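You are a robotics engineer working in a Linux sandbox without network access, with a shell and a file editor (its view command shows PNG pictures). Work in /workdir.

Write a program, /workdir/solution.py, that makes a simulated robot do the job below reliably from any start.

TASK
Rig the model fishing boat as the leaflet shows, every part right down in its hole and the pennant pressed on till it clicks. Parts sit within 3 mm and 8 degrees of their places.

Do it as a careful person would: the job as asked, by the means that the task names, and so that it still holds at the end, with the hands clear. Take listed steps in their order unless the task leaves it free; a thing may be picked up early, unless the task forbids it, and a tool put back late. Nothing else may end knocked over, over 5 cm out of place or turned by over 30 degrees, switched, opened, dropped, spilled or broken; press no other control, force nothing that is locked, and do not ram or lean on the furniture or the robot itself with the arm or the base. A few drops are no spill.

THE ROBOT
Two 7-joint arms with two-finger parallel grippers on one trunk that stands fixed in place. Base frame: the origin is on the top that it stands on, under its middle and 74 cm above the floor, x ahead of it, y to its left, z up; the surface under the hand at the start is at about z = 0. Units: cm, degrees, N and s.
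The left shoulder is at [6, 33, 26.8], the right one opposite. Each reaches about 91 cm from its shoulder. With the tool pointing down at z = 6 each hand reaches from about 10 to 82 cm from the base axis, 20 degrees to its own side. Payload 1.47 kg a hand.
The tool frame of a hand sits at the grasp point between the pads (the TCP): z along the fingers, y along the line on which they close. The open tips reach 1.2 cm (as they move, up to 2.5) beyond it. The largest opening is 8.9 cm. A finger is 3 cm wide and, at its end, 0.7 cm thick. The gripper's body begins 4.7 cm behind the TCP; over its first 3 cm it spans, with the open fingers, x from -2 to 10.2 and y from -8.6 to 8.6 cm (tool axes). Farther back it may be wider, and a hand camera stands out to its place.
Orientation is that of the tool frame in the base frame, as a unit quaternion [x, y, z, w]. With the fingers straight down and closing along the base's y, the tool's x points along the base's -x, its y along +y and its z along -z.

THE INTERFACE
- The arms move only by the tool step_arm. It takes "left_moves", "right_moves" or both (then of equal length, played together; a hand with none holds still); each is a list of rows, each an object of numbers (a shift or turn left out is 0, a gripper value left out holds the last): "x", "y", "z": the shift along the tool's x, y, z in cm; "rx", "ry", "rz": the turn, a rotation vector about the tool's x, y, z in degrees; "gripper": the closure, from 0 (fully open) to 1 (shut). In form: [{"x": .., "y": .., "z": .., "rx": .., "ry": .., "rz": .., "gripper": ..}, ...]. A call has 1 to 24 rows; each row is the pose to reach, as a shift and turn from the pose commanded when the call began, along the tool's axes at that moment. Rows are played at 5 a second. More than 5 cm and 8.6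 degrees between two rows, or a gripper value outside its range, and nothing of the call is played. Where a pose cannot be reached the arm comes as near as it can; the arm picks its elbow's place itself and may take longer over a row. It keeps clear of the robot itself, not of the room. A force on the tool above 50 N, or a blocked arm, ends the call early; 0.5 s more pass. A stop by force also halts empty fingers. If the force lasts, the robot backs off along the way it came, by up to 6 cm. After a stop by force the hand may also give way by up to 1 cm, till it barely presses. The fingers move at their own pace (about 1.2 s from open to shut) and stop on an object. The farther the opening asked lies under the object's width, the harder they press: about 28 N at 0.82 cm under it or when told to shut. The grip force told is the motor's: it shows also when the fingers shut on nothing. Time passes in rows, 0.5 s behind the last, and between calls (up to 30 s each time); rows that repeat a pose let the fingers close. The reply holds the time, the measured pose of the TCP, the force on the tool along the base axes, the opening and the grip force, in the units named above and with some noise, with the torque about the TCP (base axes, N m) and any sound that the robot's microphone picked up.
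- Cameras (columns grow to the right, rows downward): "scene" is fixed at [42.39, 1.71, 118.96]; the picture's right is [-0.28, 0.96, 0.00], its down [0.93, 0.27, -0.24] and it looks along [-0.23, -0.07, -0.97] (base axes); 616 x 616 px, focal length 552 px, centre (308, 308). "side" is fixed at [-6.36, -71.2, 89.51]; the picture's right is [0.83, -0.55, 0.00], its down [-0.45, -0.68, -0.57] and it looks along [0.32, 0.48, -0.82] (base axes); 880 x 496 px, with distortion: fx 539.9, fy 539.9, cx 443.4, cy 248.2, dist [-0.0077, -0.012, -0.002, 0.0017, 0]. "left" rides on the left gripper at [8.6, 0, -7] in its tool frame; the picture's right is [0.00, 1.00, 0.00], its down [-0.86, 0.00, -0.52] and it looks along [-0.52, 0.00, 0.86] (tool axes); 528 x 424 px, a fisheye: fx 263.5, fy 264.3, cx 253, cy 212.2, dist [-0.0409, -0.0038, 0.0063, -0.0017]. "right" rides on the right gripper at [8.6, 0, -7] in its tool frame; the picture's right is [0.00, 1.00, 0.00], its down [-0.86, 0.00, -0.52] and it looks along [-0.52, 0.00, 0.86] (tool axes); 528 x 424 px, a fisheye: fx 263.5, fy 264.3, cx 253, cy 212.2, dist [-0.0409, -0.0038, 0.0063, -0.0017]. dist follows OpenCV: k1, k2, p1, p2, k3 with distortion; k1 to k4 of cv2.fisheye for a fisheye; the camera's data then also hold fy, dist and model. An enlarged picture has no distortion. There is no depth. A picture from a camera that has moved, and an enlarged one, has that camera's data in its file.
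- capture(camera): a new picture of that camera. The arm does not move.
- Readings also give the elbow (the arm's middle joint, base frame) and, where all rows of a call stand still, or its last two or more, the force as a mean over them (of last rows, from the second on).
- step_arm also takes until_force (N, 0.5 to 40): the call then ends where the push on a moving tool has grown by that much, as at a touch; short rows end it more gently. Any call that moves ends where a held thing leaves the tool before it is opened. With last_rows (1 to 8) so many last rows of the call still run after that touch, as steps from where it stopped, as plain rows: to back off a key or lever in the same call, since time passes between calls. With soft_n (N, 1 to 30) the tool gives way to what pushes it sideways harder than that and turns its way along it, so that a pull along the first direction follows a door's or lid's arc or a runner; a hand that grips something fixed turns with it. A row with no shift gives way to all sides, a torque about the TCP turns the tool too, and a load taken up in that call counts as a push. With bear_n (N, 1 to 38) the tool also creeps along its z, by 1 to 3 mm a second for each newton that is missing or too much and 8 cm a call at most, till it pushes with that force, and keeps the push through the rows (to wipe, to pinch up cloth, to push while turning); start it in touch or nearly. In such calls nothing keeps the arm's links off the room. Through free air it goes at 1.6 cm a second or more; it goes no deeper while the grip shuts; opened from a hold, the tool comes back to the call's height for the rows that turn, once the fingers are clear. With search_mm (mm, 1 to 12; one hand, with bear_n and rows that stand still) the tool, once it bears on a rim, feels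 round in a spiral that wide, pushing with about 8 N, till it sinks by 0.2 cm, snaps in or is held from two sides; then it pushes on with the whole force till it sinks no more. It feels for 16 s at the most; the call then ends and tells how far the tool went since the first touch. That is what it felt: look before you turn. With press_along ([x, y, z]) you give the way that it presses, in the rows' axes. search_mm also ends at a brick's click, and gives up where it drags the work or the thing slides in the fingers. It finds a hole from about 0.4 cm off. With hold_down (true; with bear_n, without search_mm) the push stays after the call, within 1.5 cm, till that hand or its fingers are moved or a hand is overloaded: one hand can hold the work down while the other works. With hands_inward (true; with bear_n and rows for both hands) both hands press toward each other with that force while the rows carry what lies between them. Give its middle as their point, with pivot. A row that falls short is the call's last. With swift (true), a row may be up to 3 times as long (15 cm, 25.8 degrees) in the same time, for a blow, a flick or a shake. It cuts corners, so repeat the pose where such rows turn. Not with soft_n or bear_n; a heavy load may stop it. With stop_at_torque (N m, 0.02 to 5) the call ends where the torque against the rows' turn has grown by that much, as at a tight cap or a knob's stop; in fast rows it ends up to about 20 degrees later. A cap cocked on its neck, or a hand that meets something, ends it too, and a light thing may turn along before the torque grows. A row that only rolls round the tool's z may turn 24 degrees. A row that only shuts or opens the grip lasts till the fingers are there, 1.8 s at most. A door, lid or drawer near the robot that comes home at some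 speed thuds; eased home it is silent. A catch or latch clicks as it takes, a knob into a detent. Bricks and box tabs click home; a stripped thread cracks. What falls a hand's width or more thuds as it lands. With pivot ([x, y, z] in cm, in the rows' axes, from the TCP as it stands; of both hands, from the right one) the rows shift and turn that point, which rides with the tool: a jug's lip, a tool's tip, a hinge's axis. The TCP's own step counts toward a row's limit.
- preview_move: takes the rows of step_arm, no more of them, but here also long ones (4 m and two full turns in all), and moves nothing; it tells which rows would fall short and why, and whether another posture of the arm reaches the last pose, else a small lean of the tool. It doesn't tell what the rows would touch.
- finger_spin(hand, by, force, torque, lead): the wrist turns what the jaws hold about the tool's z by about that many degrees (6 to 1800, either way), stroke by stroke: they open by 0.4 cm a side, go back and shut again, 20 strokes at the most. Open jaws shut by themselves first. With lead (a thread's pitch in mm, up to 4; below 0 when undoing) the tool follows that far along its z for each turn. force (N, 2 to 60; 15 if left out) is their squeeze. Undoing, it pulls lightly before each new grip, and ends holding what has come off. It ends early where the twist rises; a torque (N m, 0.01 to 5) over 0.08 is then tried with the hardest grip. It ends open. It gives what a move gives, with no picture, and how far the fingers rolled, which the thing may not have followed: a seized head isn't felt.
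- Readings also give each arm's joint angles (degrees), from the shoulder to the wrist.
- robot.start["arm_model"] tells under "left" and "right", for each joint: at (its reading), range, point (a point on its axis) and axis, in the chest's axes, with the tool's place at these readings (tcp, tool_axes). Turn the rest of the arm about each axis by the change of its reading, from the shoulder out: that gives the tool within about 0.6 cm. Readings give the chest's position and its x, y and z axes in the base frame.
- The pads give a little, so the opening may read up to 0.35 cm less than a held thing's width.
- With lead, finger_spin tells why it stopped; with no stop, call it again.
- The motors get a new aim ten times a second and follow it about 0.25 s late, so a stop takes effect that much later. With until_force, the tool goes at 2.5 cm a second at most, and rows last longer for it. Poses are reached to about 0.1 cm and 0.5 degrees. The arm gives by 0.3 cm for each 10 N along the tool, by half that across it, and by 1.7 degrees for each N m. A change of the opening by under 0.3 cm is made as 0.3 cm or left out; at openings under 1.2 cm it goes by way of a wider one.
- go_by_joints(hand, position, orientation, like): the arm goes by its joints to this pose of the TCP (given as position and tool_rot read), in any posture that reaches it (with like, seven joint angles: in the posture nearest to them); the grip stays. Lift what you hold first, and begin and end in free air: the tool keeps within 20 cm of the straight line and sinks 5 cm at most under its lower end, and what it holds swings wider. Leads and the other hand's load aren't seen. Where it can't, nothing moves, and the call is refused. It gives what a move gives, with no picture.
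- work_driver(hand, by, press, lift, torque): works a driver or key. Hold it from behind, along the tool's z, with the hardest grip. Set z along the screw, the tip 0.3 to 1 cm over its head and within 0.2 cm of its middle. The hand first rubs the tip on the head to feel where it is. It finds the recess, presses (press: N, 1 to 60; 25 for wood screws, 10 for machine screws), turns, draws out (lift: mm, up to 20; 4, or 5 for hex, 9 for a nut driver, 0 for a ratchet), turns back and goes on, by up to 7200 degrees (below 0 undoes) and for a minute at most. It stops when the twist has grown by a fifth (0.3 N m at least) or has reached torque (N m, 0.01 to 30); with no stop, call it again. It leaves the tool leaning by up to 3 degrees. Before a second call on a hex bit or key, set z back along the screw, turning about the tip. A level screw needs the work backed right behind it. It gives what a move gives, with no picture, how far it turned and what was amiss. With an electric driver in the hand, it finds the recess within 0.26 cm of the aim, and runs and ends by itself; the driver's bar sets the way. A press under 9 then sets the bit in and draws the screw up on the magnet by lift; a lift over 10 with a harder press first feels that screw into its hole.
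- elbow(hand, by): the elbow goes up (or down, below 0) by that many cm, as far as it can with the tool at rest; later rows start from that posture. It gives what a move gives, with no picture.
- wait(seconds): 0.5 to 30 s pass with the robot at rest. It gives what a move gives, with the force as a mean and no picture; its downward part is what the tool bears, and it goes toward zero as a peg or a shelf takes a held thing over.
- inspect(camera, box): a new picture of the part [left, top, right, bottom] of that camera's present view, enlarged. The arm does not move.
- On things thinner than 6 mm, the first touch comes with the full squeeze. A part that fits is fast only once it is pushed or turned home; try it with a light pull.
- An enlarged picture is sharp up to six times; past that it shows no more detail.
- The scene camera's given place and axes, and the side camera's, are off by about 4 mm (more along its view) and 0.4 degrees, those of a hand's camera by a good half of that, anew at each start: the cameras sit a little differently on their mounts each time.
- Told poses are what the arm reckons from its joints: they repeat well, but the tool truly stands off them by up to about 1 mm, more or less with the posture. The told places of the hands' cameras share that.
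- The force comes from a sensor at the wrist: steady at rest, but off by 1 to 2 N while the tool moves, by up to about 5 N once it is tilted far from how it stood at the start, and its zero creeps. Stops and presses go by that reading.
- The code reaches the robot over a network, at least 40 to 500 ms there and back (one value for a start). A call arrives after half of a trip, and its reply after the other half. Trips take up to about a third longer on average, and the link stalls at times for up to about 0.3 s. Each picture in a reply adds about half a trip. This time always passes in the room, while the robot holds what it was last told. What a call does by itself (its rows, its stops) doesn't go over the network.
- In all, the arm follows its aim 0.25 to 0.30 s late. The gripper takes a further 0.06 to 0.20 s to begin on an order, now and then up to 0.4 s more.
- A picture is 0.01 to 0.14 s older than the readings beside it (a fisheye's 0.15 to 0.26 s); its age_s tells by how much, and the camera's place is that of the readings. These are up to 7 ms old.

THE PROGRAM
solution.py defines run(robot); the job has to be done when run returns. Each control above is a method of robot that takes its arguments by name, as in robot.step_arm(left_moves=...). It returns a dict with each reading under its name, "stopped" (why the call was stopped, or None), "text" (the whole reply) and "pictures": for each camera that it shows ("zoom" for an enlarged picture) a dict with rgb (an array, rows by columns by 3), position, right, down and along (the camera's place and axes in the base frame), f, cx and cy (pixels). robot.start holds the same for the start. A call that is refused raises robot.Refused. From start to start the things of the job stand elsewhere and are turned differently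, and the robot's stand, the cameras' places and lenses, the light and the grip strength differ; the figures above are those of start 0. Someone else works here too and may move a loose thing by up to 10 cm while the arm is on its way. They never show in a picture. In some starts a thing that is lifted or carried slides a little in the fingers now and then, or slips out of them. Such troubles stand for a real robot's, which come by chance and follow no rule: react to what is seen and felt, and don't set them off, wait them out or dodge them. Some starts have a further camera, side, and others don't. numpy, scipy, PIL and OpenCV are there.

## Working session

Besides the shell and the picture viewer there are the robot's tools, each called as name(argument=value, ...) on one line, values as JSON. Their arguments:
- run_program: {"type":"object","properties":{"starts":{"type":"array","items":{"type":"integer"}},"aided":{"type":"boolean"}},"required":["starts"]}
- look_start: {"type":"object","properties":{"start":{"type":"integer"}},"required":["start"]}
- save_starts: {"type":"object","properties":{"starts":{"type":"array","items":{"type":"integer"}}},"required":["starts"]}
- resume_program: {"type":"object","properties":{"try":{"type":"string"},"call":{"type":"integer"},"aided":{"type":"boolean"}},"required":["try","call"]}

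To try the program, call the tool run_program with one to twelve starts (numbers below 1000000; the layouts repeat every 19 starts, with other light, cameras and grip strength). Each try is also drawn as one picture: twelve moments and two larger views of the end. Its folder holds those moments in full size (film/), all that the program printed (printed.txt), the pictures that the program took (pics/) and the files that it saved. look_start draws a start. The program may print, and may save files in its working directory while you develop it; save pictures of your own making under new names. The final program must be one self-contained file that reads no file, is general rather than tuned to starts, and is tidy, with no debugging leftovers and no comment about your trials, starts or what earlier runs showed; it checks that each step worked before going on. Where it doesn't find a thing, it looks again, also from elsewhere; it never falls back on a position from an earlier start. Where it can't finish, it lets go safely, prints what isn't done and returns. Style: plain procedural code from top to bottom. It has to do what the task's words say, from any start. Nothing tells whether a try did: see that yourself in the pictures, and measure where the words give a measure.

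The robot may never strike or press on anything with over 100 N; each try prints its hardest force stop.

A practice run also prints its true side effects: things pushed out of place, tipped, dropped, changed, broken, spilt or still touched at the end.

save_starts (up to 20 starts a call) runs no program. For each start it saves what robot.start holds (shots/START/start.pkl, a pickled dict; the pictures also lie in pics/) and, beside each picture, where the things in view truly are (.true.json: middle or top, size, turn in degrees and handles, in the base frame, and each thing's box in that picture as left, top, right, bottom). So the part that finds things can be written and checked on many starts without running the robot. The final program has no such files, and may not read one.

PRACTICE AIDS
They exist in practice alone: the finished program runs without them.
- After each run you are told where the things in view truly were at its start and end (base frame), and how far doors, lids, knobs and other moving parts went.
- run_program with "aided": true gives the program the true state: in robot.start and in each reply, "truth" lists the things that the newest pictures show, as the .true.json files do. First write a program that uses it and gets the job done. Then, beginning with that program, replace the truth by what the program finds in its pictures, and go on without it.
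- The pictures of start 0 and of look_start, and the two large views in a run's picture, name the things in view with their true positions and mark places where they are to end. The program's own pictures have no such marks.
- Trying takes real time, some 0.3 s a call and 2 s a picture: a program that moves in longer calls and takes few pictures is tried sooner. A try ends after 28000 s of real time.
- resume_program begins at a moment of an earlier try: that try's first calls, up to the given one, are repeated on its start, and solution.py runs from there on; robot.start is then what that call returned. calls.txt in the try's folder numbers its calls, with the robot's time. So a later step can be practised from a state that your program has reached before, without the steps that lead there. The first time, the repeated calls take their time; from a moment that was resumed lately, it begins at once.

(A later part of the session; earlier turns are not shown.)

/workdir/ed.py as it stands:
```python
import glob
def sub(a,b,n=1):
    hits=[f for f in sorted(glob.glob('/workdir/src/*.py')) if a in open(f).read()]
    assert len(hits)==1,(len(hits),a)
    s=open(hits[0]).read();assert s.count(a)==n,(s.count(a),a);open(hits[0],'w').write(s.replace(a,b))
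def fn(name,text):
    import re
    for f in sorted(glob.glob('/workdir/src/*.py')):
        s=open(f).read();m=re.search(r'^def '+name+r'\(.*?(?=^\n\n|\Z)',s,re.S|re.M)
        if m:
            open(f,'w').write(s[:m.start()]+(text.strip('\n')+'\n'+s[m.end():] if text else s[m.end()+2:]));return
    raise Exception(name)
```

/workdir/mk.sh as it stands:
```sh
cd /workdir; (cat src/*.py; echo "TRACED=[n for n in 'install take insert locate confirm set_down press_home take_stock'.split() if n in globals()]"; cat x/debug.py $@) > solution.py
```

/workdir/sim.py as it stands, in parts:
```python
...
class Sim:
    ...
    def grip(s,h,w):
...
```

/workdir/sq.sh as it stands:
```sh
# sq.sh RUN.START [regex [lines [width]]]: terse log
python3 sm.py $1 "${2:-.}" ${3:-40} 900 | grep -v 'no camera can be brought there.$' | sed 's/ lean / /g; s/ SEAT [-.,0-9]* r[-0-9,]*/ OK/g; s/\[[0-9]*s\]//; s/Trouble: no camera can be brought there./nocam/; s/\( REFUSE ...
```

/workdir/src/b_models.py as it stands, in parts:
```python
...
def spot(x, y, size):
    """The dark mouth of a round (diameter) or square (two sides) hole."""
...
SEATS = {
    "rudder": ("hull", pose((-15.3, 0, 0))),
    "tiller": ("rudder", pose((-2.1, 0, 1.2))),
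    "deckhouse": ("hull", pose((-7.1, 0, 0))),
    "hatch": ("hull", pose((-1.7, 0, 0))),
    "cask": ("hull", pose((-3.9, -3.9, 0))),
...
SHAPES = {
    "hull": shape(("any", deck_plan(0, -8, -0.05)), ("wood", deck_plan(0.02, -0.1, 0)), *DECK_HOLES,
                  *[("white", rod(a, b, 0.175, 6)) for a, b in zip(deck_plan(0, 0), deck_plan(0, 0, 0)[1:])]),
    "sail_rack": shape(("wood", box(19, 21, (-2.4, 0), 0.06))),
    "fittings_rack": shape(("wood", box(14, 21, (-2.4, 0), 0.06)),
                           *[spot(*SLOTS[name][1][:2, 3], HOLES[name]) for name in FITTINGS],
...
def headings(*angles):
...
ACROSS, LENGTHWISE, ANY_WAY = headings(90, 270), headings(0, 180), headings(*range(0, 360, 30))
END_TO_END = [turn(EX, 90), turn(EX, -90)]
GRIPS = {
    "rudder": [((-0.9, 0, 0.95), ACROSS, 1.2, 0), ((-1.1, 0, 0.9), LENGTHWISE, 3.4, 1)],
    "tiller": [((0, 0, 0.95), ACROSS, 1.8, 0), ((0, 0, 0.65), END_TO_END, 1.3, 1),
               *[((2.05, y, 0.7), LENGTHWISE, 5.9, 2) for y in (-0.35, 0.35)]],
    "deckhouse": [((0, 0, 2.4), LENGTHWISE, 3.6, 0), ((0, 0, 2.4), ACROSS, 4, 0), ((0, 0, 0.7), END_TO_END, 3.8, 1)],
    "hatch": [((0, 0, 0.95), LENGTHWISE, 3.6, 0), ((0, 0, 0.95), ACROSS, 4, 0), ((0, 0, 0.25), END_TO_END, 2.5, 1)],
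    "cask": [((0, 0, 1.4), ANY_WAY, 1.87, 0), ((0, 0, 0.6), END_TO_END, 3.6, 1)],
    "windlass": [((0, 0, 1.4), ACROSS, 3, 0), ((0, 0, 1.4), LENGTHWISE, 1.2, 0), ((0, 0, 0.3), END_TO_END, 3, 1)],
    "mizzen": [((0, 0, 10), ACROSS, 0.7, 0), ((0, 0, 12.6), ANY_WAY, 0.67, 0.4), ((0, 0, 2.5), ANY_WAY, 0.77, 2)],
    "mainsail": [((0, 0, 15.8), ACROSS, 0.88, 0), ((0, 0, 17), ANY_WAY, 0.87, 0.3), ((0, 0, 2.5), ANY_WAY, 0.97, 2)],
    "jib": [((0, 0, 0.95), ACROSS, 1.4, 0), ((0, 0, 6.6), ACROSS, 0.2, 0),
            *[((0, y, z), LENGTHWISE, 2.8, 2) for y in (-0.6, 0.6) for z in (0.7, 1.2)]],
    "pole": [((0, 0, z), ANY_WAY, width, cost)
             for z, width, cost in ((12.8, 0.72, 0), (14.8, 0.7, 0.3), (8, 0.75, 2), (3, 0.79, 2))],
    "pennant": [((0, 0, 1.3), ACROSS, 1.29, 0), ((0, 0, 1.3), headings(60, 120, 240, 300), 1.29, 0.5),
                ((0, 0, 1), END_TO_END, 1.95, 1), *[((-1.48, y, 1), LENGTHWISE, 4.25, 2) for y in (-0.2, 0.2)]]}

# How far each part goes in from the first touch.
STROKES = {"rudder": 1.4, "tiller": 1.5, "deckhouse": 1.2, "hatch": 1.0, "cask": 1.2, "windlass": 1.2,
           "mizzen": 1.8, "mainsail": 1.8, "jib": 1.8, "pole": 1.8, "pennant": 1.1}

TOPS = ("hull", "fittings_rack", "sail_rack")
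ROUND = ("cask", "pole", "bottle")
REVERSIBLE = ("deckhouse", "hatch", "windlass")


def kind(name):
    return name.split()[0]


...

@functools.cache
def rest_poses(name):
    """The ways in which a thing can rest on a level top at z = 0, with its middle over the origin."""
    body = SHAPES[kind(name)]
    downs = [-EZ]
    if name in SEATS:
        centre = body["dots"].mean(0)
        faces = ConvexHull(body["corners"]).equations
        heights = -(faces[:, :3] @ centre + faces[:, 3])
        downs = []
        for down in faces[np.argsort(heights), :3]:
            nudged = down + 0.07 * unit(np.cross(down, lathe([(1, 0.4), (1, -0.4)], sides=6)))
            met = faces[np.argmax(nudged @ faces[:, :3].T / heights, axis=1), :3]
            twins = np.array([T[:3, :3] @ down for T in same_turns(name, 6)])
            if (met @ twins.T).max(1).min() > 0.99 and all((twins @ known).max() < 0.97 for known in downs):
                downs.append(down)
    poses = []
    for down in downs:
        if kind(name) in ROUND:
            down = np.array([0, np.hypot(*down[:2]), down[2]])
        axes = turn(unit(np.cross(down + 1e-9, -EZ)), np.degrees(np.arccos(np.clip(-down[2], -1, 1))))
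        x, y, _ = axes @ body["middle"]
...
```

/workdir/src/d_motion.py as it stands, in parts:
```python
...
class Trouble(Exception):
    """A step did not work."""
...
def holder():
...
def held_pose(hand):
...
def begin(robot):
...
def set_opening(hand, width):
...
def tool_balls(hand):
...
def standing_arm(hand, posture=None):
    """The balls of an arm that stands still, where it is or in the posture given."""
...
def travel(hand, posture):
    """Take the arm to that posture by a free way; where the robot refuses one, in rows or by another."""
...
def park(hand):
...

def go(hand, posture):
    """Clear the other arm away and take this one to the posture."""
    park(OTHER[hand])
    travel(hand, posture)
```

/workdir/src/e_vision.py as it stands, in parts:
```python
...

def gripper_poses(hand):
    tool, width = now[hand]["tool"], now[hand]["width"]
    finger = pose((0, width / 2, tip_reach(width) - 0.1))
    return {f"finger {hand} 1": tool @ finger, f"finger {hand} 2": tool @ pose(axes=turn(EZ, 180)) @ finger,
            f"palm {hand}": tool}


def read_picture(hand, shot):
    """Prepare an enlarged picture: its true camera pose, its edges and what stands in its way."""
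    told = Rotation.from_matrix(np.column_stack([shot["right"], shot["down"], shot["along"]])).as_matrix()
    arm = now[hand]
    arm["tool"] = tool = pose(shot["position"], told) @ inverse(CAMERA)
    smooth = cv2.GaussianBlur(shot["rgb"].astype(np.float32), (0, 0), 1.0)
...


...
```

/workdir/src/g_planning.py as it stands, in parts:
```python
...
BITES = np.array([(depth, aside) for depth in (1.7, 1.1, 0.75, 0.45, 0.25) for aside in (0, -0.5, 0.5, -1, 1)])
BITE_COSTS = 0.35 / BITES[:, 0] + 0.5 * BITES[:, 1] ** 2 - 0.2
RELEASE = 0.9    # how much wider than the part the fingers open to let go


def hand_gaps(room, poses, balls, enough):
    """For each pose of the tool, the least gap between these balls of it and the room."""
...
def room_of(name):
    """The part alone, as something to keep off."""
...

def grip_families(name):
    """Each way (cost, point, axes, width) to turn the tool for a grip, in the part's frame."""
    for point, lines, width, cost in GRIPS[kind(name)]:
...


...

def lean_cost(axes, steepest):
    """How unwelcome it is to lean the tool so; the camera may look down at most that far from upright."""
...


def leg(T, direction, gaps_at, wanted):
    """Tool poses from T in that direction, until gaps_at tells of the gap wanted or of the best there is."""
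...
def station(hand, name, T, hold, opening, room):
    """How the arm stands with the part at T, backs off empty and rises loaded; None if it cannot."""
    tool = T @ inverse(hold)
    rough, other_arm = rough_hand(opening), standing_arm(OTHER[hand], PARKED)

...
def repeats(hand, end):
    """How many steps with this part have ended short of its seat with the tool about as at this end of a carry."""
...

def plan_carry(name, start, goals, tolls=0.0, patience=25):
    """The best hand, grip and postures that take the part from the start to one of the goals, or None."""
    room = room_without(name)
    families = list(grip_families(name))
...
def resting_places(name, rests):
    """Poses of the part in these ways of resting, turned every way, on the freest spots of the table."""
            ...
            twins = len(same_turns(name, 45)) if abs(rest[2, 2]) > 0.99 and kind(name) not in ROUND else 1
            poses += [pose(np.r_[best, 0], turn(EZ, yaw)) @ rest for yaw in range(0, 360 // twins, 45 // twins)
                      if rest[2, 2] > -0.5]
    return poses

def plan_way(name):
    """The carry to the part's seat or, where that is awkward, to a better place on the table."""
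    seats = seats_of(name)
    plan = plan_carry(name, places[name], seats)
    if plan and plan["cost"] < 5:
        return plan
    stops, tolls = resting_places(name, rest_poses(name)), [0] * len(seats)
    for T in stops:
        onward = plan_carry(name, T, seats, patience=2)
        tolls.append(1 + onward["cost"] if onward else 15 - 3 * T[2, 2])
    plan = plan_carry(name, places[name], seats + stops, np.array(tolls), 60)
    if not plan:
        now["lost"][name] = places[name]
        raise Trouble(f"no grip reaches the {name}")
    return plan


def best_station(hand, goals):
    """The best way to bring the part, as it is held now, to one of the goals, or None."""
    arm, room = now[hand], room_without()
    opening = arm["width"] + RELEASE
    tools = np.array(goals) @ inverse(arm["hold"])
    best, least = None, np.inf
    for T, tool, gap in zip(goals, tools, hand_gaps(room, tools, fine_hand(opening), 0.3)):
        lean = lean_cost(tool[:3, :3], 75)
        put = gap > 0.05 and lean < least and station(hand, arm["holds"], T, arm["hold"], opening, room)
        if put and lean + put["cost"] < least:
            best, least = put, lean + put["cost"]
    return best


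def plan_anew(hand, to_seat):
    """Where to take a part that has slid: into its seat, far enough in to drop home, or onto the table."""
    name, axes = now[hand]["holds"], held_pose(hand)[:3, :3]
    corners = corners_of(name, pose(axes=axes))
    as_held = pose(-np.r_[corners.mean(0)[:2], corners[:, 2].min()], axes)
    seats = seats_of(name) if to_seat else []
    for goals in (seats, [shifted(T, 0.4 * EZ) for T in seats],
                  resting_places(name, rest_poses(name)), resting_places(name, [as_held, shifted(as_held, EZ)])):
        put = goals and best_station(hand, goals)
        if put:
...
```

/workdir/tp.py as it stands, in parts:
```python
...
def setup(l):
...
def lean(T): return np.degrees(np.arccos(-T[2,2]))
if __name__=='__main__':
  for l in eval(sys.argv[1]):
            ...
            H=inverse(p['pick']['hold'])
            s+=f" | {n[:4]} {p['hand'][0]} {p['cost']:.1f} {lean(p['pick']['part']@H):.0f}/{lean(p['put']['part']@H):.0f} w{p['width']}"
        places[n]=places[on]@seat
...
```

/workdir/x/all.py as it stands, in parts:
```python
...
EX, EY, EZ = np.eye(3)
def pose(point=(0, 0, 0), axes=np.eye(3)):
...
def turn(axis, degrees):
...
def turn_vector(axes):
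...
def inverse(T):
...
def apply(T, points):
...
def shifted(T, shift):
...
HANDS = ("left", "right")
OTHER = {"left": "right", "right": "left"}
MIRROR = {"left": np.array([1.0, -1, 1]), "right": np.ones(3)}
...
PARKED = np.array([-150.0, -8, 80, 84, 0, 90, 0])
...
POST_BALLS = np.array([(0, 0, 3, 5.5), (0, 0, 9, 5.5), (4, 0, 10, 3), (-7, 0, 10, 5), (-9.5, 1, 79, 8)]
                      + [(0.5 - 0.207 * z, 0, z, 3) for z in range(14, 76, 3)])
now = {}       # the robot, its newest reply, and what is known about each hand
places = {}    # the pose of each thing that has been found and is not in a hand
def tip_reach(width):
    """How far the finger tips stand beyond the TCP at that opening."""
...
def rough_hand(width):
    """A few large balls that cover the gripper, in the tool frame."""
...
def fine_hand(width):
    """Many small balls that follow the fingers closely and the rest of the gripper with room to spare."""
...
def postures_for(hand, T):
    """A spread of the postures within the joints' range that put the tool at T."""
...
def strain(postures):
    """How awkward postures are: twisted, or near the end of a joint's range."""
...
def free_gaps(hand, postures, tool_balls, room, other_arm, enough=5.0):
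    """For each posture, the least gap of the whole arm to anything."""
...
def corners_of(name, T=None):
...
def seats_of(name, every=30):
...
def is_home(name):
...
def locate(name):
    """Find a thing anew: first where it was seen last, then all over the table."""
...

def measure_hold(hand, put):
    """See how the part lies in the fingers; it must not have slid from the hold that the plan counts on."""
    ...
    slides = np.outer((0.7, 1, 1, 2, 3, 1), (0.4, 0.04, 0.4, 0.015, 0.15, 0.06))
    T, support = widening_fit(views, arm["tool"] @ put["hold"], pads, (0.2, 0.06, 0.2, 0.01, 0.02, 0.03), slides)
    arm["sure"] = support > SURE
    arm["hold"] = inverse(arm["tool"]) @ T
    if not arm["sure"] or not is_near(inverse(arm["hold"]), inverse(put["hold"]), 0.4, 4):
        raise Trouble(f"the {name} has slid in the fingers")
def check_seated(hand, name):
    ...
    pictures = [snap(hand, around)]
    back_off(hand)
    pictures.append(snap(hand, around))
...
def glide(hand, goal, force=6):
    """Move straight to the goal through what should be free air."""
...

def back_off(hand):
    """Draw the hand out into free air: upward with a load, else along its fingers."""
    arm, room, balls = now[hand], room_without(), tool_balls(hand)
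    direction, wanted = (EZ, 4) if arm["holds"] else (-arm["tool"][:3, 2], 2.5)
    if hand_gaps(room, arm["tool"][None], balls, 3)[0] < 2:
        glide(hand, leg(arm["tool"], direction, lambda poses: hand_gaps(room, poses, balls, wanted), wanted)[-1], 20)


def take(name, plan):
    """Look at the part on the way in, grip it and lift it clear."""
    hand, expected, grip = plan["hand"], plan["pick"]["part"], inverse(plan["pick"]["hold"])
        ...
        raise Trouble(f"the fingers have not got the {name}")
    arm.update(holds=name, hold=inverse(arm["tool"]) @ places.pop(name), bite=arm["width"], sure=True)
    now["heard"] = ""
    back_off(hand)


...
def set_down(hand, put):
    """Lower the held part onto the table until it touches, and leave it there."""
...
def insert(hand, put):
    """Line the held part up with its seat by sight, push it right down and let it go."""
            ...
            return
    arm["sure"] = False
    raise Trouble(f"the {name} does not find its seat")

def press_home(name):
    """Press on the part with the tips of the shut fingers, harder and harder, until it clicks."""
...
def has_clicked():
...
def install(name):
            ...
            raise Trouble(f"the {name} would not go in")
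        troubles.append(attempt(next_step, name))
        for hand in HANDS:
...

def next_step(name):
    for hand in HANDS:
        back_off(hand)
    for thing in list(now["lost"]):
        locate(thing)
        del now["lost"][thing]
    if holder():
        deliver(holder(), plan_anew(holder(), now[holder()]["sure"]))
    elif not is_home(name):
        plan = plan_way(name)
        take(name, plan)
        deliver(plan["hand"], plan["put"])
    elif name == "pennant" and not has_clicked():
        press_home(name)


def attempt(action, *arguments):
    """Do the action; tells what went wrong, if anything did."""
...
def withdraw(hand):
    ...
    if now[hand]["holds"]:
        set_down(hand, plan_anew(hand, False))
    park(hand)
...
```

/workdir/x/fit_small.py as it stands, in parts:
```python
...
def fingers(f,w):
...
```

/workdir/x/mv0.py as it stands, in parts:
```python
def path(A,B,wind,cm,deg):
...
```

```bash
cd /workdir && cat > t2.py <<'E'
from ed import *
s=open('src/b_models.py').read()
a=s.index("GRIPS = {");b=s.index("# How far each part goes in")
s=s[:a]+'''GRIPS = {
    "rudder": [((-0.9, 0, 0.95), ACROSS, 1.2, 0), ((-1.1, 0, 0.9), LENGTHWISE, 3.4, 1)],
    "tiller": [((0, 0, 0.95), ACROSS, 1.8, 0)],
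    "deckhouse": [((0, 0, 2.4), LENGTHWISE, 3.6, 0), ((0, 0, 2.4), ACROSS, 4, 0)],
    "hatch": [((0, 0, 0.95), LENGTHWISE, 3.6, 0), ((0, 0, 0.95), ACROSS, 4, 0)],
    "cask": [((0, 0, 1.4), ANY_WAY, 1.87, 0)],
    "windlass": [((0, 0, 1.4), ACROSS, 3, 0), ((0, 0, 1.4), LENGTHWISE, 1.2, 0)],
    "mizzen": [((0, 0, 10), ACROSS, 0.7, 0), ((0, 0, 12.6), ANY_WAY, 0.67, 0.4)],
    "mainsail": [((0, 0, 15.8), ACROSS, 0.88, 0), ((0, 0, 17), ANY_WAY, 0.87, 0.3)],
    "jib": [((0, 0, 0.95), ACROSS, 1.4, 0), ((0, 0, 6.6), ACROSS, 0.2, 0)],
    "pole": [((0, 0, 12.8), ANY_WAY, 0.72, 0), ((0, 0, 14.8), ANY_WAY, 0.7, 0.3)],
    "pennant": [((0, 0, 1.3), ACROSS, 1.29, 0), ((0, 0, 1.3), headings(60, 120, 240, 300), 1.29, 0.5)]}

# More grips, good only for picking a part up and holding it out to the other hand.
HANDLES = {
    "rudder": [((-3.1, 0, -5), ACROSS, 0.5, 0), ((-3.07, 0, -5.3), LENGTHWISE, 3.06, 0)],
    "tiller": [((3.8, 0, 0.65), ACROSS, 0.58, 0), ((3.8, 0, 0.65), END_TO_END, 1.18, 0)],
    "deckhouse": [((0, 0, -0.8), LENGTHWISE, 1.6, 0), ((0, 0, -0.8), ACROSS, 2.4, 0),
                  ((0, 0, 0.7), END_TO_END, 3.8, 1)],
    "hatch": [((0, 0, -0.7), LENGTHWISE, 2.8, 0), ((0, 0, -0.7), ACROSS, 3.2, 0), ((0, 0, 0.25), END_TO_END, 2.5, 1)],
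    "cask": [((0, 0, -0.7), ANY_WAY, 0.8, 0), ((0, 0, 0.6), END_TO_END, 3.6, 1)],
    "windlass": [((0, 0, -0.8), LENGTHWISE, 0.7, 0), ((0, 0, -0.8), ACROSS, 2, 0), ((0, 0, 0.3), END_TO_END, 3, 1)],
    "mizzen": [((0, 0, 2.5), ANY_WAY, 0.77, 0), ((-4.6, 0, 8), ACROSS, 0.2, 1)],
    "mainsail": [((0, 0, 2.5), ANY_WAY, 0.97, 0), ((-8.5, 0, 9.5), ACROSS, 0.2, 1)],
    "jib": [((0, y, 0.7), LENGTHWISE, 2.8, 0) for y in (-0.75, 0.75)],
    "pole": [((0, 0, 3), ANY_WAY, 0.79, 0), ((0, 0, 8), ANY_WAY, 0.75, 0)],
    "pennant": [((-2.3, 0, 1), ACROSS, 0.16, 0), ((0, 0, 1), END_TO_END, 1.95, 1)]}

'''+s[b:]
open('src/b_models.py','w').write(s)

fn('room_without','''
def room_without(*names, **more):
    """What the arms must keep off: the table, all things but those named, and any more that are given."""
    crusts = [apply(T, SHAPES[kind(name)]["crust"]) for name, T in {**places, **more}.items() if name not in names]
    return dict(tree=cKDTree(np.vstack(crusts + [POST_BALLS[:1, :3]]), balanced_tree=False), floor=now["floor"])


def gripper_poses(hand, tool=None, wider=0.0):
    """The poses of the fingers and the palm, as they are or with the tool elsewhere and opened wider."""
    tool, width = now[hand]["tool"] if tool is None else tool, now[hand]["width"] + wider
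    finger = pose((0, width / 2, tip_reach(width) - 0.1))
    return {f"palm {hand}": tool,
            **{f"finger {hand} {wider} {side}": tool @ pose(axes=turn(EZ, side)) @ finger for side in (0, 180)}}
''')
s=open('src/e_vision.py').read();a=s.index("def gripper_poses");b=s.index("def read_picture");open('src/e_vision.py','w').write(s[:a]+s[b:])
fn('go','''
def go(hand, posture):
    """Take the arm to the posture, after clearing the other away unless that holds out a part."""
    if holder() != OTHER[hand]:
        park(OTHER[hand])
    travel(hand, posture)
''')
s=open('src/g_planning.py').read()
a=s.index("def grip_families");b=s.index("def lean_cost")
s=s[:a]+'''@functools.cache
def grip_families(name, to_seat):
    """Each way to turn the tool for a grip: its width, and for each bite the tool's pose on the part and its costs."""
    grips = GRIPS[kind(name)]
    if not to_seat:
        grips = HANDLES[kind(name)] + [(*grip[:3], 3) for grip in grips]
    families = []
    for point, lines, width, cost in grips:
        for axes in (line @ turn(EY, lean) for line in lines for lean in range(0, 360, 15)):
            poses = np.array([pose(point + axes @ (aside, 0, depth - tip_reach(width)), axes)
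                              for depth, aside in BITES])
            shut = hand_gaps(room_of(name), poses, fine_hand(width) + (0, 0, 0.2, 0), 0.1)
            gaps = [np.minimum(shut, hand_gaps(room_of(name), poses, fine_hand(width + slack), 0.1))
                    for slack in SLACKS]
            costs = np.where(np.array(gaps) > -0.08, cost + BITE_COSTS, np.inf)
            if np.isfinite(costs.min()):
                families.append(dict(width=width, axes=axes, poses=poses, costs=costs))
    return families


'''+s[b:]
s=s.replace('''BITE_COSTS = 0.35 / BITES[:, 0] + 0.5 * BITES[:, 1] ** 2 - 0.2
RELEASE = 0.9    # how much wider than the part the fingers open to let go
''','''SLACKS, RELEASE = np.array([1.8, 0.9]), 0.9    # how much wider than the part the fingers open to take it and let it go
BITE_COSTS = 0.35 / BITES[:, 0] + 0.5 * BITES[:, 1] ** 2 + 0.6 / SLACKS[:, None] - 0.5
MEETING = (32, 0, 36)    # where one hand passes a part to the other
''')
open('src/g_planning.py','w').write(s)
sub('rough_hand(opening), standing_arm(OTHER[hand], PARKED)','rough_hand(opening), room.get("other_arm", standing_arm(OTHER[hand], PARKED))')
fn('plan_carry','''
def plan_carry(name, start, seats, hands, room):
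    """The best hand, grip and postures that take the part from the start to one of the seats.

    With no seats, it is only to be picked up. The cost is infinite where there is no way.
    """
    families, ends = grip_families(kind(name), bool(seats)), [start, *seats]
    leans = np.array([[lean_cost(T[:3, :3] @ family["axes"], 55 if end else 72) for end, T in enumerate(ends)]
                      for family in families])
    leans = leans[:, :1] + (leans[:, 1:] if seats else 0)
    floors = leans + [[family["costs"].min()] for family in families]

    @functools.cache
    def crowding(family, end, slack):
        shut, opened = (fine_hand(families[family]["width"] + extra) for extra in (0, slack))
        gaps = hand_gaps(room, ends[end] @ families[family]["poses"], np.vstack([shut[shut[:, 2] > 1.5], opened]), 0.35)
        return np.where(gaps > 0.08, 20 * (0.35 - gaps) ** 2, np.inf)

    @functools.cache
    def stand(hand, family, bite, end, slack):
        hold, opening = inverse(families[family]["poses"][bite]), families[family]["width"] + slack
        return station(hand, name, ends[end], hold, opening, room)

    best, patience = dict(cost=np.inf, hand=hands[0]), 25
    for family, goal in zip(*np.unravel_index(np.argsort(floors, axis=None), floors.shape)):
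        if floors[family, goal] + 0.4 >= best["cost"] or patience <= 0:
            break
        costs = families[family]["costs"] + leans[family, goal] + [crowding(family, 0, slack) for slack in SLACKS]
        if seats and np.isfinite(costs.min()):
            costs += crowding(family, goal + 1, RELEASE)
        if costs.min() + 0.3 >= best["cost"]:
            continue
        wide, bite = np.unravel_index(costs.argmin(), costs.shape)
        patience -= np.isfinite(best["cost"])
        for hand in hands:
            pick = stand(hand, family, bite, 0, SLACKS[wide])
            put = pick and seats and stand(hand, family, bite, goal + 1, RELEASE)
            cost = costs.min() + sum(end["cost"] + repeats(hand, end) for end in (pick, put) if end)
            if (put if seats else pick) and cost < best["cost"]:
                best = dict(cost=cost, hand=hand, pick=pick, put=put, width=families[family]["width"],
                            slack=SLACKS[wide])
    return best
''')
fn('plan_way','''
def plan_way(name):
    """The carry to the part's seat or, where that is awkward, a way to pick it up for the other hand."""
    room, seats = room_without(name), seats_of(name)
    plans = [plan_carry(name, places[name], seats, HANDS, room)]
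    if plans[0]["cost"] > 5:
        for hand in HANDS:
            plans.append(plan_carry(name, places[name], [], [hand], room))
            plans[-1]["cost"] += 3 + min(plan_carry(name, seats[0], seats[:1], [OTHER[hand]], room)["cost"] / 2, 8)
    plan = min(plans, key=lambda plan: plan["cost"])
    if np.isinf(plan["cost"]):
        now["lost"][name] = places[name]
        raise Trouble(f"no grip reaches the {name}")
    return plan


def plan_pass(giver):
    """The other hand's carry from this one, to the seat if it can, with the posture that offers the part; or None."""
    name, hold, inward = now[giver]["holds"], now[giver]["hold"], MIRROR[giver][1]
    room, offers = room_without(), []
    for yaw, tilt in ((90, 90), (45, 90), (90, 135), (70, 60)):
        for roll in range(0, 360, 45):
            tool = pose(MEETING, turn(EZ, inward * yaw) @ turn(EY, tilt) @ turn(EZ, roll))
            postures = sorted(postures_for(giver, tool), key=strain)[:30]
            if postures:
                gaps = free_gaps(giver, postures, tool_balls(giver), room, standing_arm(OTHER[giver], PARKED))
                offers += [(tool, posture) for posture in np.array(postures)[gaps > 3][:1]]
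    best = dict(cost=np.inf)
    for seats in (seats_of(name), []):
        for tool, posture in sorted(offers, key=lambda offer: -(offer[0] @ hold)[2, 2]):
            room = room_without(**gripper_poses(giver, tool), **gripper_poses(giver, tool, RELEASE))
            balls = standing_arm(giver, posture)
            plan = plan_carry(name, tool @ hold, seats, [OTHER[giver]], dict(room, other_arm=balls[balls[:, 3] > 2]))
            best = min(best, dict(plan, offer=posture), key=lambda plan: plan["cost"])
            if best["cost"] < 3:
                break
        if np.isfinite(best["cost"]):
            return best
    return None
''')
fn('plan_anew','''
def plan_rest(hand):
    """How to put the held part on the table, as it would rest there or else as it is held."""
    name, axes = now[hand]["holds"], held_pose(hand)[:3, :3]
    corners = corners_of(name, pose(axes=axes))
    as_held = pose(-np.r_[corners.mean(0)[:2], corners[:, 2].min()], axes)
    for rests in (rest_poses(name), [as_held, shifted(as_held, EZ)]):
        put = best_station(hand, resting_places(name, rests))
        if put:
            return put
    raise Trouble(f"the {name} cannot be put anywhere as it is held")
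''')
sub('''    tools = np.array(goals) @ inverse(arm["hold"])
    best, least = None, np.inf
    for T, tool, gap in zip(goals, tools, hand_gaps(room, tools, fine_hand(opening), 0.3)):
        lean = lean_cost(tool[:3, :3], 75)
''','''    best, least = None, np.inf
    for T in goals:
        tool = T @ inverse(arm["hold"])
        lean, gap = lean_cost(tool[:3, :3], 75), hand_gaps(room, tool[None], fine_hand(opening), 0.3)[0]
''')
sub('''45 // twins)
                      if rest[2, 2] > -0.5]''','''45 // twins)]''')
# ---- job
sub('def measure_hold(hand, put):','def measure_hold(hand, hold):')
sub('arm["tool"] @ put["hold"], pads','arm["tool"] @ hold, pads')
sub('inverse(arm["hold"]), inverse(put["hold"]), 0.4, 4)','inverse(arm["hold"]), inverse(hold), 0.4, 4)')
sub('measure_hold(hand, put)','measure_hold(hand, put["hold"])',4)
fn('back_off','''
def back_off(hand):
    """Draw the hand out into free air: upward with a load, else along its fingers."""
    arm, other, balls = now[hand], OTHER[hand], tool_balls(hand)
    room = room_without(**{now[other]["holds"]: held_pose(other), **gripper_poses(other)} if holder() == other else {})
    direction, wanted = (EZ, 4) if arm["holds"] else (-arm["tool"][:3, 2], 2.5)
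    if hand_gaps(room, arm["tool"][None], balls, 3)[0] < 2:
        glide(hand, leg(arm["tool"], direction, lambda poses: hand_gaps(room, poses, balls, wanted), wanted)[-1], 20)
''')
sub('''    """Look at the part on the way in, grip it and lift it clear."""''','''    """Look at the part on the way in, grip it, and lift it clear or have the other hand let go of it."""''')
sub('''    arm.update(holds=name, hold=inverse(arm["tool"]) @ places.pop(name), bite=arm["width"], sure=True)
    now["heard"] = ""
    back_off(hand)
''','''    giver, now["heard"] = holder(), ""
    arm.update(holds=name, hold=inverse(arm["tool"]) @ places.pop(name), bite=arm["width"],
               sure=True, to_seat=bool(plan["put"]))
    if giver:
        now[giver].update(holds=None, hold=None)
        set_opening(giver, now[giver]["width"] + RELEASE)
    back_off(giver or hand)
''')
sub('''    arm["sure"] = False
    raise Trouble(f"the {name} does not find''','''    arm["to_seat"] = False
    raise Trouble(f"the {name} does not find''')
fn('deliver','''
def carry(name, plan):
    take(name, plan)
    if plan["put"]:
        insert(plan["hand"], plan["put"])


def move_on(hand):
    """Take a held part to its seat, or far enough in to drop home; failing that, to where it can be gripped anew."""
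    arm = now[hand]
    name = arm["holds"]
    seats = seats_of(name) if arm["sure"] and arm["to_seat"] else []
    upright = [rest for rest in rest_poses(name) if rest[2, 2] > 0.9]
    if put := best_station(hand, seats) or best_station(hand, [shifted(T, 0.4 * EZ) for T in seats]):
        insert(hand, put)
    elif put := best_station(hand, resting_places(name, upright)):
        set_down(hand, put)
    elif plan := arm["sure"] and plan_pass(hand):
        go(hand, plan["offer"])
        measure_hold(hand, arm["hold"])
        carry(name, plan)
    else:
        set_down(hand, plan_rest(hand))
''')
fn('next_step','''
def next_step(name):
    if holder():
        places.pop(name, None)
        now["lost"].pop(name, None)
    for hand in sorted(HANDS, key=lambda hand: hand == holder()):
        back_off(hand)
    for thing in list(now["lost"]):
        locate(thing)
        del now["lost"][thing]
    if holder():
        move_on(holder())
    elif not is_home(name):
        carry(name, plan_way(name))
    elif name == "pennant" and not has_clicked():
        press_home(name)
''')
sub('set_down(hand, plan_anew(hand, False))','set_down(hand, plan_rest(hand))')
E
python3 t2.py; cat > x/tl.py <<'E'
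import sys;sys.path.insert(0,'/workdir')
from tp import *
def desc(p):
    H=inverse(p['pick']['hold'])
    return f" [{p['hand'][0]} {p['cost']:.1f} {lean(p['pick']['part']@H):.0f}"+(f"/{lean(p['put']['part']@H):.0f}" if p['put'] else '')+f" w{p['width']}]"
def chain(n,steps=6):
    s=''
    for h in HANDS:now[h].update(tried=[],holds=None,hold=None)
    for i in range(steps):
        h=holder()
        if h:
            put=best_station(h,resting_places(n,[r for r in rest_poses(n) if r[2,2]>.9]))
            p=None if put else plan_pass(h)
            if not p:
                try:put=put or plan_rest(h)
                except Trouble:s+=' NOREST';break
                places[n]=put['part'];s+=f" down{put['part'][2,2]:.1f}"
            now[h].update(holds=None,hold=None)
            if not p:continue
        else:
            try:p=plan_way(n);places.pop(n)
            except Trouble: return s+' NONE'
        s+=desc(p)
        if p['put']:return s+' ok'
        T=p['pick']['part']@inverse(p['pick']['hold'])
        now[p['hand']].update(holds=n,hold=p['pick']['hold'],width=p['width'],tool=T);now[p['hand']]['tried'].append(T)
    for h in HANDS:now[h].update(tried=[],holds=None,hold=None)
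    return s+' LOOP'
if __name__=='__main__':
  for n in eval(sys.argv[1]):
    setup(4)
    for m in list(SEATS)[:list(SEATS).index(n)]:places[m]=seats_of(m)[0]
    for r in rest_poses(n):
        t=time.time();spot=resting_places(n,[pose()])[0];places[n]=spot@pose(axes=turn(EZ,70))@r
        print(n,r[2,:3].round(1),chain(n),f'{time.time()-t:.0f}s',flush=True)
E
timeout 570 python3 x/tl.py "['rudder','tiller','deckhouse','hatch','cask','windlass']" > v/o1.txt 2>&1 & timeout 570 python3 x/tl.py "['jib','pennant','pole 1','mizzen','mainsail']"; wait; cat v/o1.txt
```

```text
Traceback (most recent call last):
  File "/workdir/x/tl.py", line 35, in <module>
    print(n,r[2,:3].round(1),chain(n),f'{time.time()-t:.0f}s',flush=True)
                             ~~~~~^^^
  File "/workdir/x/tl.py", line 13, in chain
    p=None if put else plan_pass(h)
                       ~~~~~~~~~^^^
  File "/workdir/x/all.py", line 1516, in plan_pass
    room = room_without(**gripper_poses(giver, tool), **gripper_poses(giver, tool, RELEASE))
TypeError: dev.room_without() got multiple values for keyword argument 'palm left'Traceback (most recent call last):
  File "/workdir/x/tl.py", line 35, in <module>
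    print(n,r[2,:3].round(1),chain(n),f'{time.time()-t:.0f}s',flush=True)
                             ~~~~~^^^
  File "/workdir/x/tl.py", line 13, in chain
    p=None if put else plan_pass(h)
                       ~~~~~~~~~^^^
  File "/workdir/x/all.py", line 1516, in plan_pass
    room = room_without(**gripper_poses(giver, tool), **gripper_poses(giver, tool, RELEASE))
TypeError: dev.room_without() got multiple values for keyword argument 'palm left'
```

```bash
cd /workdir && cat > t2.py <<'E'
from ed import *
sub('room_without(**gripper_poses(giver, tool), **gripper_poses(giver, tool, RELEASE))','room_without(**gripper_poses(giver, tool) | gripper_poses(giver, tool, RELEASE))')
E
python3 t2.py; timeout 570 python3 x/tl.py "['rudder','tiller','deckhouse','hatch','cask','windlass']" > v/o1.txt 2>&1 & timeout 570 python3 x/tl.py "['jib','pennant','pole 1','mizzen','mainsail']"; wait; cat v/o1.txt
```

```text
jib [-0.1  1.  -0.1]  [l 4.1 11 w2.8] [r 1.5 30 w2.8] [l 1.2 30 w2.8] [r 2.0 30 w2.8] [l 2.3 30 w2.8] [r 1.8 47 w2.8] LOOP 21s
jib [-0.1 -1.  -0.1]  [l 4.0 6 w2.8] [r 1.6 47 w2.8] [l 1.2 15 w2.8] [r 1.2 15 w2.8] [l 1.2 0 w2.8] [r 1.7 45 w2.8] LOOP 22s
pennant [ 0.2 -1.   0. ]  [l 6.3 9 w1.95] [r 0.6 0 w0.16] [l 2.1 15/15 w1.29] ok 6s
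pennant [0.2 1.  0. ]  [l 6.2 9 w1.95] [r 0.6 15 w0.16] [l 1.8 15/15 w1.29] ok 10s
pennant [ 0.3 -0.1  0.9]  [l 0.8 5/15 w1.29] ok 0s
pennant [ 0.3 -0.  -1. ]  [l 7.9 3 w1.29] [r 1.5 47 w0.16] [l 1.0 30/30 w1.29] ok 10s
pole 1 [-0. -1. -0.]  [l 5.3 1 w0.79] [r 2.5 28/60 w0.72] ok 42s
mizzen [ 0.  1. -0.]  [l 4.9 3 w0.77] [r 0.7 30/30 w0.7] ok 8s
mizzen [ 0. -1. -0.]  [l 4.8 3 w0.77] [r 0.8 0/0 w0.7] ok 2s
mainsail [ 0. -1. -0.]  [l 4.4 3 w0.97] [r 5.5 58/75 w0.87] ok 33s
mainsail [ 0.  1. -0.]  [l 4.5 3 w0.97] [r 5.1 75/75 w0.87] ok 27s
rudder [-0.  -1.   0.1]  [l 8.3 3 w3.4] [r 0.2 15 w3.06] NOREST LOOP 56s
rudder [-0.   1.   0.1]  [l 8.1 3 w3.4] [r 0.2 15 w3.06] NOREST LOOP 50s
rudder [-0.9 -0.   0.3]  [l 4.0 11 w0.5] [r 1.1 15/0 w1.2] ok 2s
rudder [ 1.  -0.  -0.3]  [l 3.8 3 w0.5] [r 1.1 15/0 w1.2] ok 2s
tiller [-0. -0.  1.]  [l 1.1 1/0 w1.8] ok 0s
tiller [-0. -0. -1.]  [l 4.9 1 w0.58] [r 1.8 60/0 w1.8] ok 2s
tiller [-0.1  1.   0. ]  [l 6.6 7 w1.18] [r 2.1 30/30 w1.8] ok 1s
tiller [-0.1 -1.   0. ]  [l 6.6 7 w1.18] [r 2.1 17/30 w1.8] ok 3s
tiller [ 1. -0.  0.]  [l 3.8 15 w1.18] [r 0.7 15/15 w1.8] ok 1s
deckhouse [-0. -0. -1.]  [l 4.0 0 w1.6] [r 2.1 15/45 w3.6] ok 4s
deckhouse [-1.  -0.   0.1]  [l 3.0 25/60 w4] ok 0s
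deckhouse [-0.   1.   0.1]  [l 2.4 25/60 w3.6] ok 0s
deckhouse [-0.8  0.   0.6]  [l 1.3 39/15 w4] ok 0s
deckhouse [-0.   0.8  0.6]  [l 1.1 9/45 w3.6] ok 0s
deckhouse [0. 0. 1.]  [l 0.5 15/15 w3.6] ok 0s
hatch [-0. -0. -1.]  [l 4.5 0 w2.8] [r 3.6 39/60 w4] ok 18s
hatch [0. 0. 1.]  [l 1.2 0/0 w4] ok 1s
hatch [ 0.9 -0.   0.4]  [l 3.1 22/45 w4] ok 1s
hatch [ 1. -0.  0.]  [l 4.6 0 w3.2] [r 2.5 30/30 w4] ok 4s
hatch [-0.   0.9  0.4]  [l 5.9 23 w2.5] [r 3.4 15 w3.6] [l 2.7 15 w2.5] [r 3.8 0 w3.6] [l 3.0 30 w2.5] [r 4.0 0 w3.6] LOOP 158s
hatch [-0.  1.  0.]  [l 4.5 0 w2.8] [r 3.6 0/45 w4] ok 23s
cask [-0. -1.  0.]  [l 4.7 15 w0.8] [r 1.7 0/15 w1.87] ok 12s
cask [-0. -0. -1.]  [l 4.2 15 w0.8] [r 2.4 0/45 w1.87] ok 6s
cask [0. 0. 1.]  [l 0.8 15/15 w1.87] ok 4s
windlass [ 1.  -0.  -0.1]  [l 4.9 4 w2] [r 2.7 0/45 w3] ok 17s
windlass [-0. -0. -1.]  [l 4.2 15 w2] [r 3.1 30/60 w1.2] ok 19s
windlass [0. 0. 1.]  [l 0.9 0/0 w1.2] ok 0s
windlass [-0.  -0.8  0.6]  [l 1.7 55/0 w1.2] ok 0s
windlass [-0.  -1.  -0.2]  [l 4.3 11 w0.7] [r 2.4 15/30 w1.2] ok 16s
```

```bash
cd /workdir && cat > t.py <<'E'
import sys;sys.path.insert(0,'x')
from tl import *
for n in ('jib','rudder','windlass','mainsail','mizzen'):
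    print(n,[(f['width'],f['axes'][:,2].round(1).tolist(),round(f['costs'].min(),1)) for f in grip_families(n,True) if abs(f['axes'][1,1])>.99 and n!='windlass' and f['width'] not in(.87,.67)][:30] if n=='jib' else len(grip_families(n,True)))
for l in (4,10,0,7):
  setup(l);n='jib'
  for m in list(SEATS)[:list(SEATS).index(n)]:places[m]=seats_of(m)[0]
  S=seats_of(n)
  for h in HANDS:
    p=plan_carry(n,S[0],S,[h],room_without(n));print(l,h,S[0][:3,3],desc(p) if 'pick' in p else None)
E
python3 t.py | sed 's/np.float64//g'
```

```text
jib [(1.4, [0.0, 0.0, 1.0], (0.0)), (1.4, [0.3, 0.0, 1.0], (0.0)), (1.4, [0.5, 0.0, 0.9], (0.0)), (1.4, [0.7, 0.0, 0.7], (0.0)), (1.4, [0.9, 0.0, 0.5], (0.0)), (1.4, [1.0, 0.0, 0.3], (0.0)), (1.4, [1.0, 0.0, 0.0], (0.0)), (1.4, [1.0, 0.0, -0.3], (0.0)), (1.4, [0.9, 0.0, -0.5], (0.3)), (1.4, [-0.5, 0.0, -0.9], (1.4)), (1.4, [-0.7, 0.0, -0.7], (0.3)), (1.4, [-0.9, 0.0, -0.5], (1.1)), (1.4, [-1.0, 0.0, 0.3], (1.7)), (1.4, [-0.9, 0.0, 0.5], (0.0)), (1.4, [-0.7, 0.0, 0.7], (0.0)), (1.4, [-0.5, 0.0, 0.9], (0.0)), (1.4, [-0.3, 0.0, 1.0], (0.0)), (1.4, [0.0, 0.0, 1.0], (0.0)), (1.4, [-0.3, 0.0, 1.0], (0.0)), (1.4, [-0.5, 0.0, 0.9], (0.0)), (1.4, [-0.7, 0.0, 0.7], (0.0)), (1.4, [-0.9, 0.0, 0.5], (0.0)), (1.4, [-1.0, 0.0, 0.3], (1.7)), (1.4, [-0.9, 0.0, -0.5], (1.1)), (1.4, [-0.7, 0.0, -0.7], (0.3)), (1.4, [-0.5, 0.0, -0.9], (0.7)), (1.4, [1.0, -0.0, -0.3], (1.7)), (1.4, [1.0, -0.0, -0.0], (0.0)), (1.4, [1.0, -0.0, 0.3], (0.0)), (1.4, [0.9, -0.0, 0.5], (0.0))]
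rudder 84
windlass 80
mainsail 230
mizzen 240
4 left [30.36 13.08  8.  ]  [l 0.7 0/0 w0.2]
4 right [30.36 13.08  8.  ]  [r 0.5 0/0 w0.2]
10 left [ 6.48 20.44  8.  ] None
10 right [ 6.48 20.44  8.  ] None
0 left [18.23 11.38  8.  ]  [l 1.3 0/0 w0.2]
0 right [18.23 11.38  8.  ]  [r 0.6 0/0 w0.2]
7 left [13.57  4.42  8.  ]  [l 0.7 0/0 w0.2]
7 right [13.57  4.42  8.  ]  [r 1.0 0/0 w0.2]
```

```bash
cd /workdir && cat > t.py <<'E'
import sys;sys.path.insert(0,'x')
from tl import *
for l in range(19):
    setup(l);T=places['hull'];S=seats_of('jib')[0];print(l,T[:2,3].round(1),round(np.degrees(np.arctan2(T[1,0],T[0,0]))),'foot',apply(inverse(S),(6,33,0))[:2].round(1),'post',apply(inverse(S),(0,0,0))[:2].round(1),end=' | ')
E
python3 t.py; ls runs/023_start48/film; sh sq.sh 23.48 'mainsail' 4
```

```text
0 [22.3 -0. ] 109 foot [24.5  4.3] post [-4.7 21. ] | 1 [29.7 26.8] 16 foot [-33.2  12.5] post [-48.  -17.6] | 2 [ 23.7 -11. ] 118 foot [35.1 -4.7] post [ 8.6 15.9] | 3 [16.5  2.2] -74 foot [-44.6  -1.6] post [-14.5 -16.5] | 4 [31.3  1. ] 95 foot [21.8 22.7] post [-10.6  31.3] | 5 [30.8  4.2] 121 foot [25.3  6.7] post [ 0.  28.7] | 6 [22.8 53.8] -159 foot [11.  13.3] post [28.5 41.9] | 7 [23.8 11. ] -147 foot [ -9.1 -28.1] post [13.8 -3.6] | 8 [18.4 13.6] 1 foot [-24.   19.7] post [-30.8 -13.2] | 9 [26.6 10.7] 111 foot [16.  11.4] post [-12.7  28.6] | 10 [18.5 19.1] 174 foot [  1.9 -12.4] post [ 4.1 21. ] | 11 [35.3  3.8] -61 foot [-51.8 -11.5] post [-25.9 -32.7] | 12 [28.2 10.1] -87 foot [-36.2 -20.9] post [ -3.6 -28.8] | 13 [22.7 21.1] -179 foot [  4.4 -12.2] post [11.1 20.6] | 14 [34.5 12.5] 96 foot [11.5 26. ] post [-20.7  35.7] | 15 [23.  19.7] -97 foot [-23.3 -18.4] post [ 10.2 -20.5] | 16 [30.5  5.4] 85 foot [13.2 26.8] post [-20.2  29.9] | 17 [18.3 13.8] 172 foot [  2.8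 -17.3] post [ 4.  16.2] | 18 [27.7  8.8] -81 foot [-39.5 -17.5] post [ -7.9 -28.8] | 00_0s.png
01_25s.png
02_94s.png
03_119s.png
04_154s.png
05_196s.png
06_277s.png
07_377s.png
08_471s.png
09_583s.png
10_802s.png
11_942s.png
#312 mainsail  [left 0.7 13 15 w 0.88] 162:mai.68 163:mai.69 <-.01,.01,-.11> 190:mai.68 OK
#345 jib 
 #345 Trouble: no grip reaches the jib. 192:jib.27 193:jib.25 194:jib.67 C(p154 1.14 29.4,64.4,2.4 up1.0)
 #350 Trouble: no grip reaches the jib. 196:jib.24 197:jib.25 198:jib.38 199:jib.25 200:jib.66 C(p160 1.13 29.4,64.4,2.4 up1.0)
```

```bash
cd /workdir && cat > x/exp7.py <<'E'
def _run(robot):
    begin(robot); R = robot._r; out = []
    now["floor"] = 27.0
    places.update({"post": pose(), **{"foot " + hand: pose(now[hand]["shoulder"] * (1, 1, 0)) for hand in HANDS}})
    rng = np.random.default_rng(1)
    def prev(poses):
        ways = inverse(now[hand]["tool"]) @ np.array(poses)
        rows = np.hstack([ways[:, :3, 3], turn_vector(ways[:, :3, :3])]).tolist()
        return R.preview_move(**{hand + "_moves": [dict(zip(("x", "y", "z", "rx", "ry", "rz"), row)) for row in rows]})
    for hand in HANDS:
      for k in range(24):
        centre = np.array([6., 33, 0])
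        d = turn(EZ, rng.uniform(-75, -10)) @ EX
        axes = turn(np.cross(EZ, d), rng.uniform(-15, 15) * (k % 2)) @ turn(d, rng.uniform(-50, 50) * (k % 2)) @ turn(EZ, rng.uniform(0, 360)) @ turn(EY, 180)
        A = pose(centre + 28 * d + 36 * EZ, axes)
        P = postures_for(hand, A)
        if len(P): P = P[free_gaps(hand, P, tool_balls(hand), room_without(), standing_arm(OTHER[hand], PARKED)) > 3]
        if not len(P): continue
        try: go(hand, P[strain(P).argmin()])
        except Trouble: continue
        for w in (1.3, 8.87)[::(-1) ** k]:
          set_opening(hand, w)
          for z in (3, 8, 13, 18, 24, 30):
            B, C = pose(centre + 28 * d + z * EZ, axes), pose(centre + z * EZ, axes)
            out.append(dict(hand=hand, w=w, q=now[hand]["posture"], oq=now[OTHER[hand]]["posture"], A=now[hand]["tool"], B=B, C=C, text=prev([B, C])["text"], k=k))
    pickle.dump(out, open("prev.pkl", "wb"))
E
sh mk.sh x/exp7.py
```

```text
(no output)
```

run_program(starts=[14])

```text
start 14: the program ran to its end; ended at 375 s after 691 calls; force stops 0; side effects: none; picture: runs/027_start14/film.png
truly, at the start (base frame, cm): model boat hull middle [34.6, 12.4, 4.0], turned 97.0 degrees; red mainsail middle [33.6, 51.1, 11.1], turned -63.0 degrees; white jib middle [28.4, 49.1, 8.8], turned -63.0 degrees; yellow mizzen sail middle [24.9, 43.9, 8.2], turned -63.0 degrees; fishing pole middle [15.8, 49.6, 9.8], turned -63.0 degrees; fishing pole middle [20.6, 52.1, 9.8], turned -63.0 degrees; deckhouse middle [48.7, -17.8, 1.9], turned -76.0 degrees; hatch cover middle [34.6, -12.2, 1.2], turned 73.0 degrees; windlass middle [45.8, -5.5, 1.6], turned 45.0 degrees; little cask middle [16.6, -31.6, 0.9], turned 90.0 degrees;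 rudder middle [20.6, 40.2, 5.1], turned -63.0 degrees; tiller middle [23.4, -21.7, 3.1], turned -89.0 degrees; blue pennant middle [23.5, -28.6, 3.4], turned -89.0 degrees; leaflet middle [60.7, 8.8, 13.3], turned -94.0 degrees; fittings rack middle [30.4, -25.0, 1.7], turned -89.0 degrees; brown gift bottle middle [30.5, -39.5, 8.3], turned -88.0 degrees
truly, at the end (base frame, cm): model boat hull middle [34.6, 12.4, 4.0], turned 97.0 degrees; red mainsail middle [33.6, 51.1, 11.1], turned -63.0 degrees; white jib middle [28.4, 49.1, 8.8], turned -63.0 degrees; yellow mizzen sail middle [24.9, 43.9, 8.2], turned -63.0 degrees; fishing pole middle [15.8, 49.6, 9.8], turned -63.0 degrees; fishing pole middle [20.6, 52.1, 9.8], turned -63.0 degrees; deckhouse middle [48.7, -17.8, 1.9], turned -76.0 degrees; hatch cover middle [34.6, -12.2, 1.2], turned 73.0 degrees; windlass middle [45.8, -5.5, 1.6], turned 45.0 degrees; little cask middle [16.6, -31.6, 0.9], turned 90.0 degrees; rudder middle [20.6, 40.2, 5.1], turned -63.0 degrees; tiller middle [23.4, -21.7, 3.1], turned -89.0 degrees; blue pennant middle [23.5, -28.6, 3.4], turned -89.0 degrees; leaflet middle [60.7, 8.8, 13.3], turned -94.0 degrees; sail rack middle [25.6, 47.9, 1.2], turned -63.0 degrees
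```

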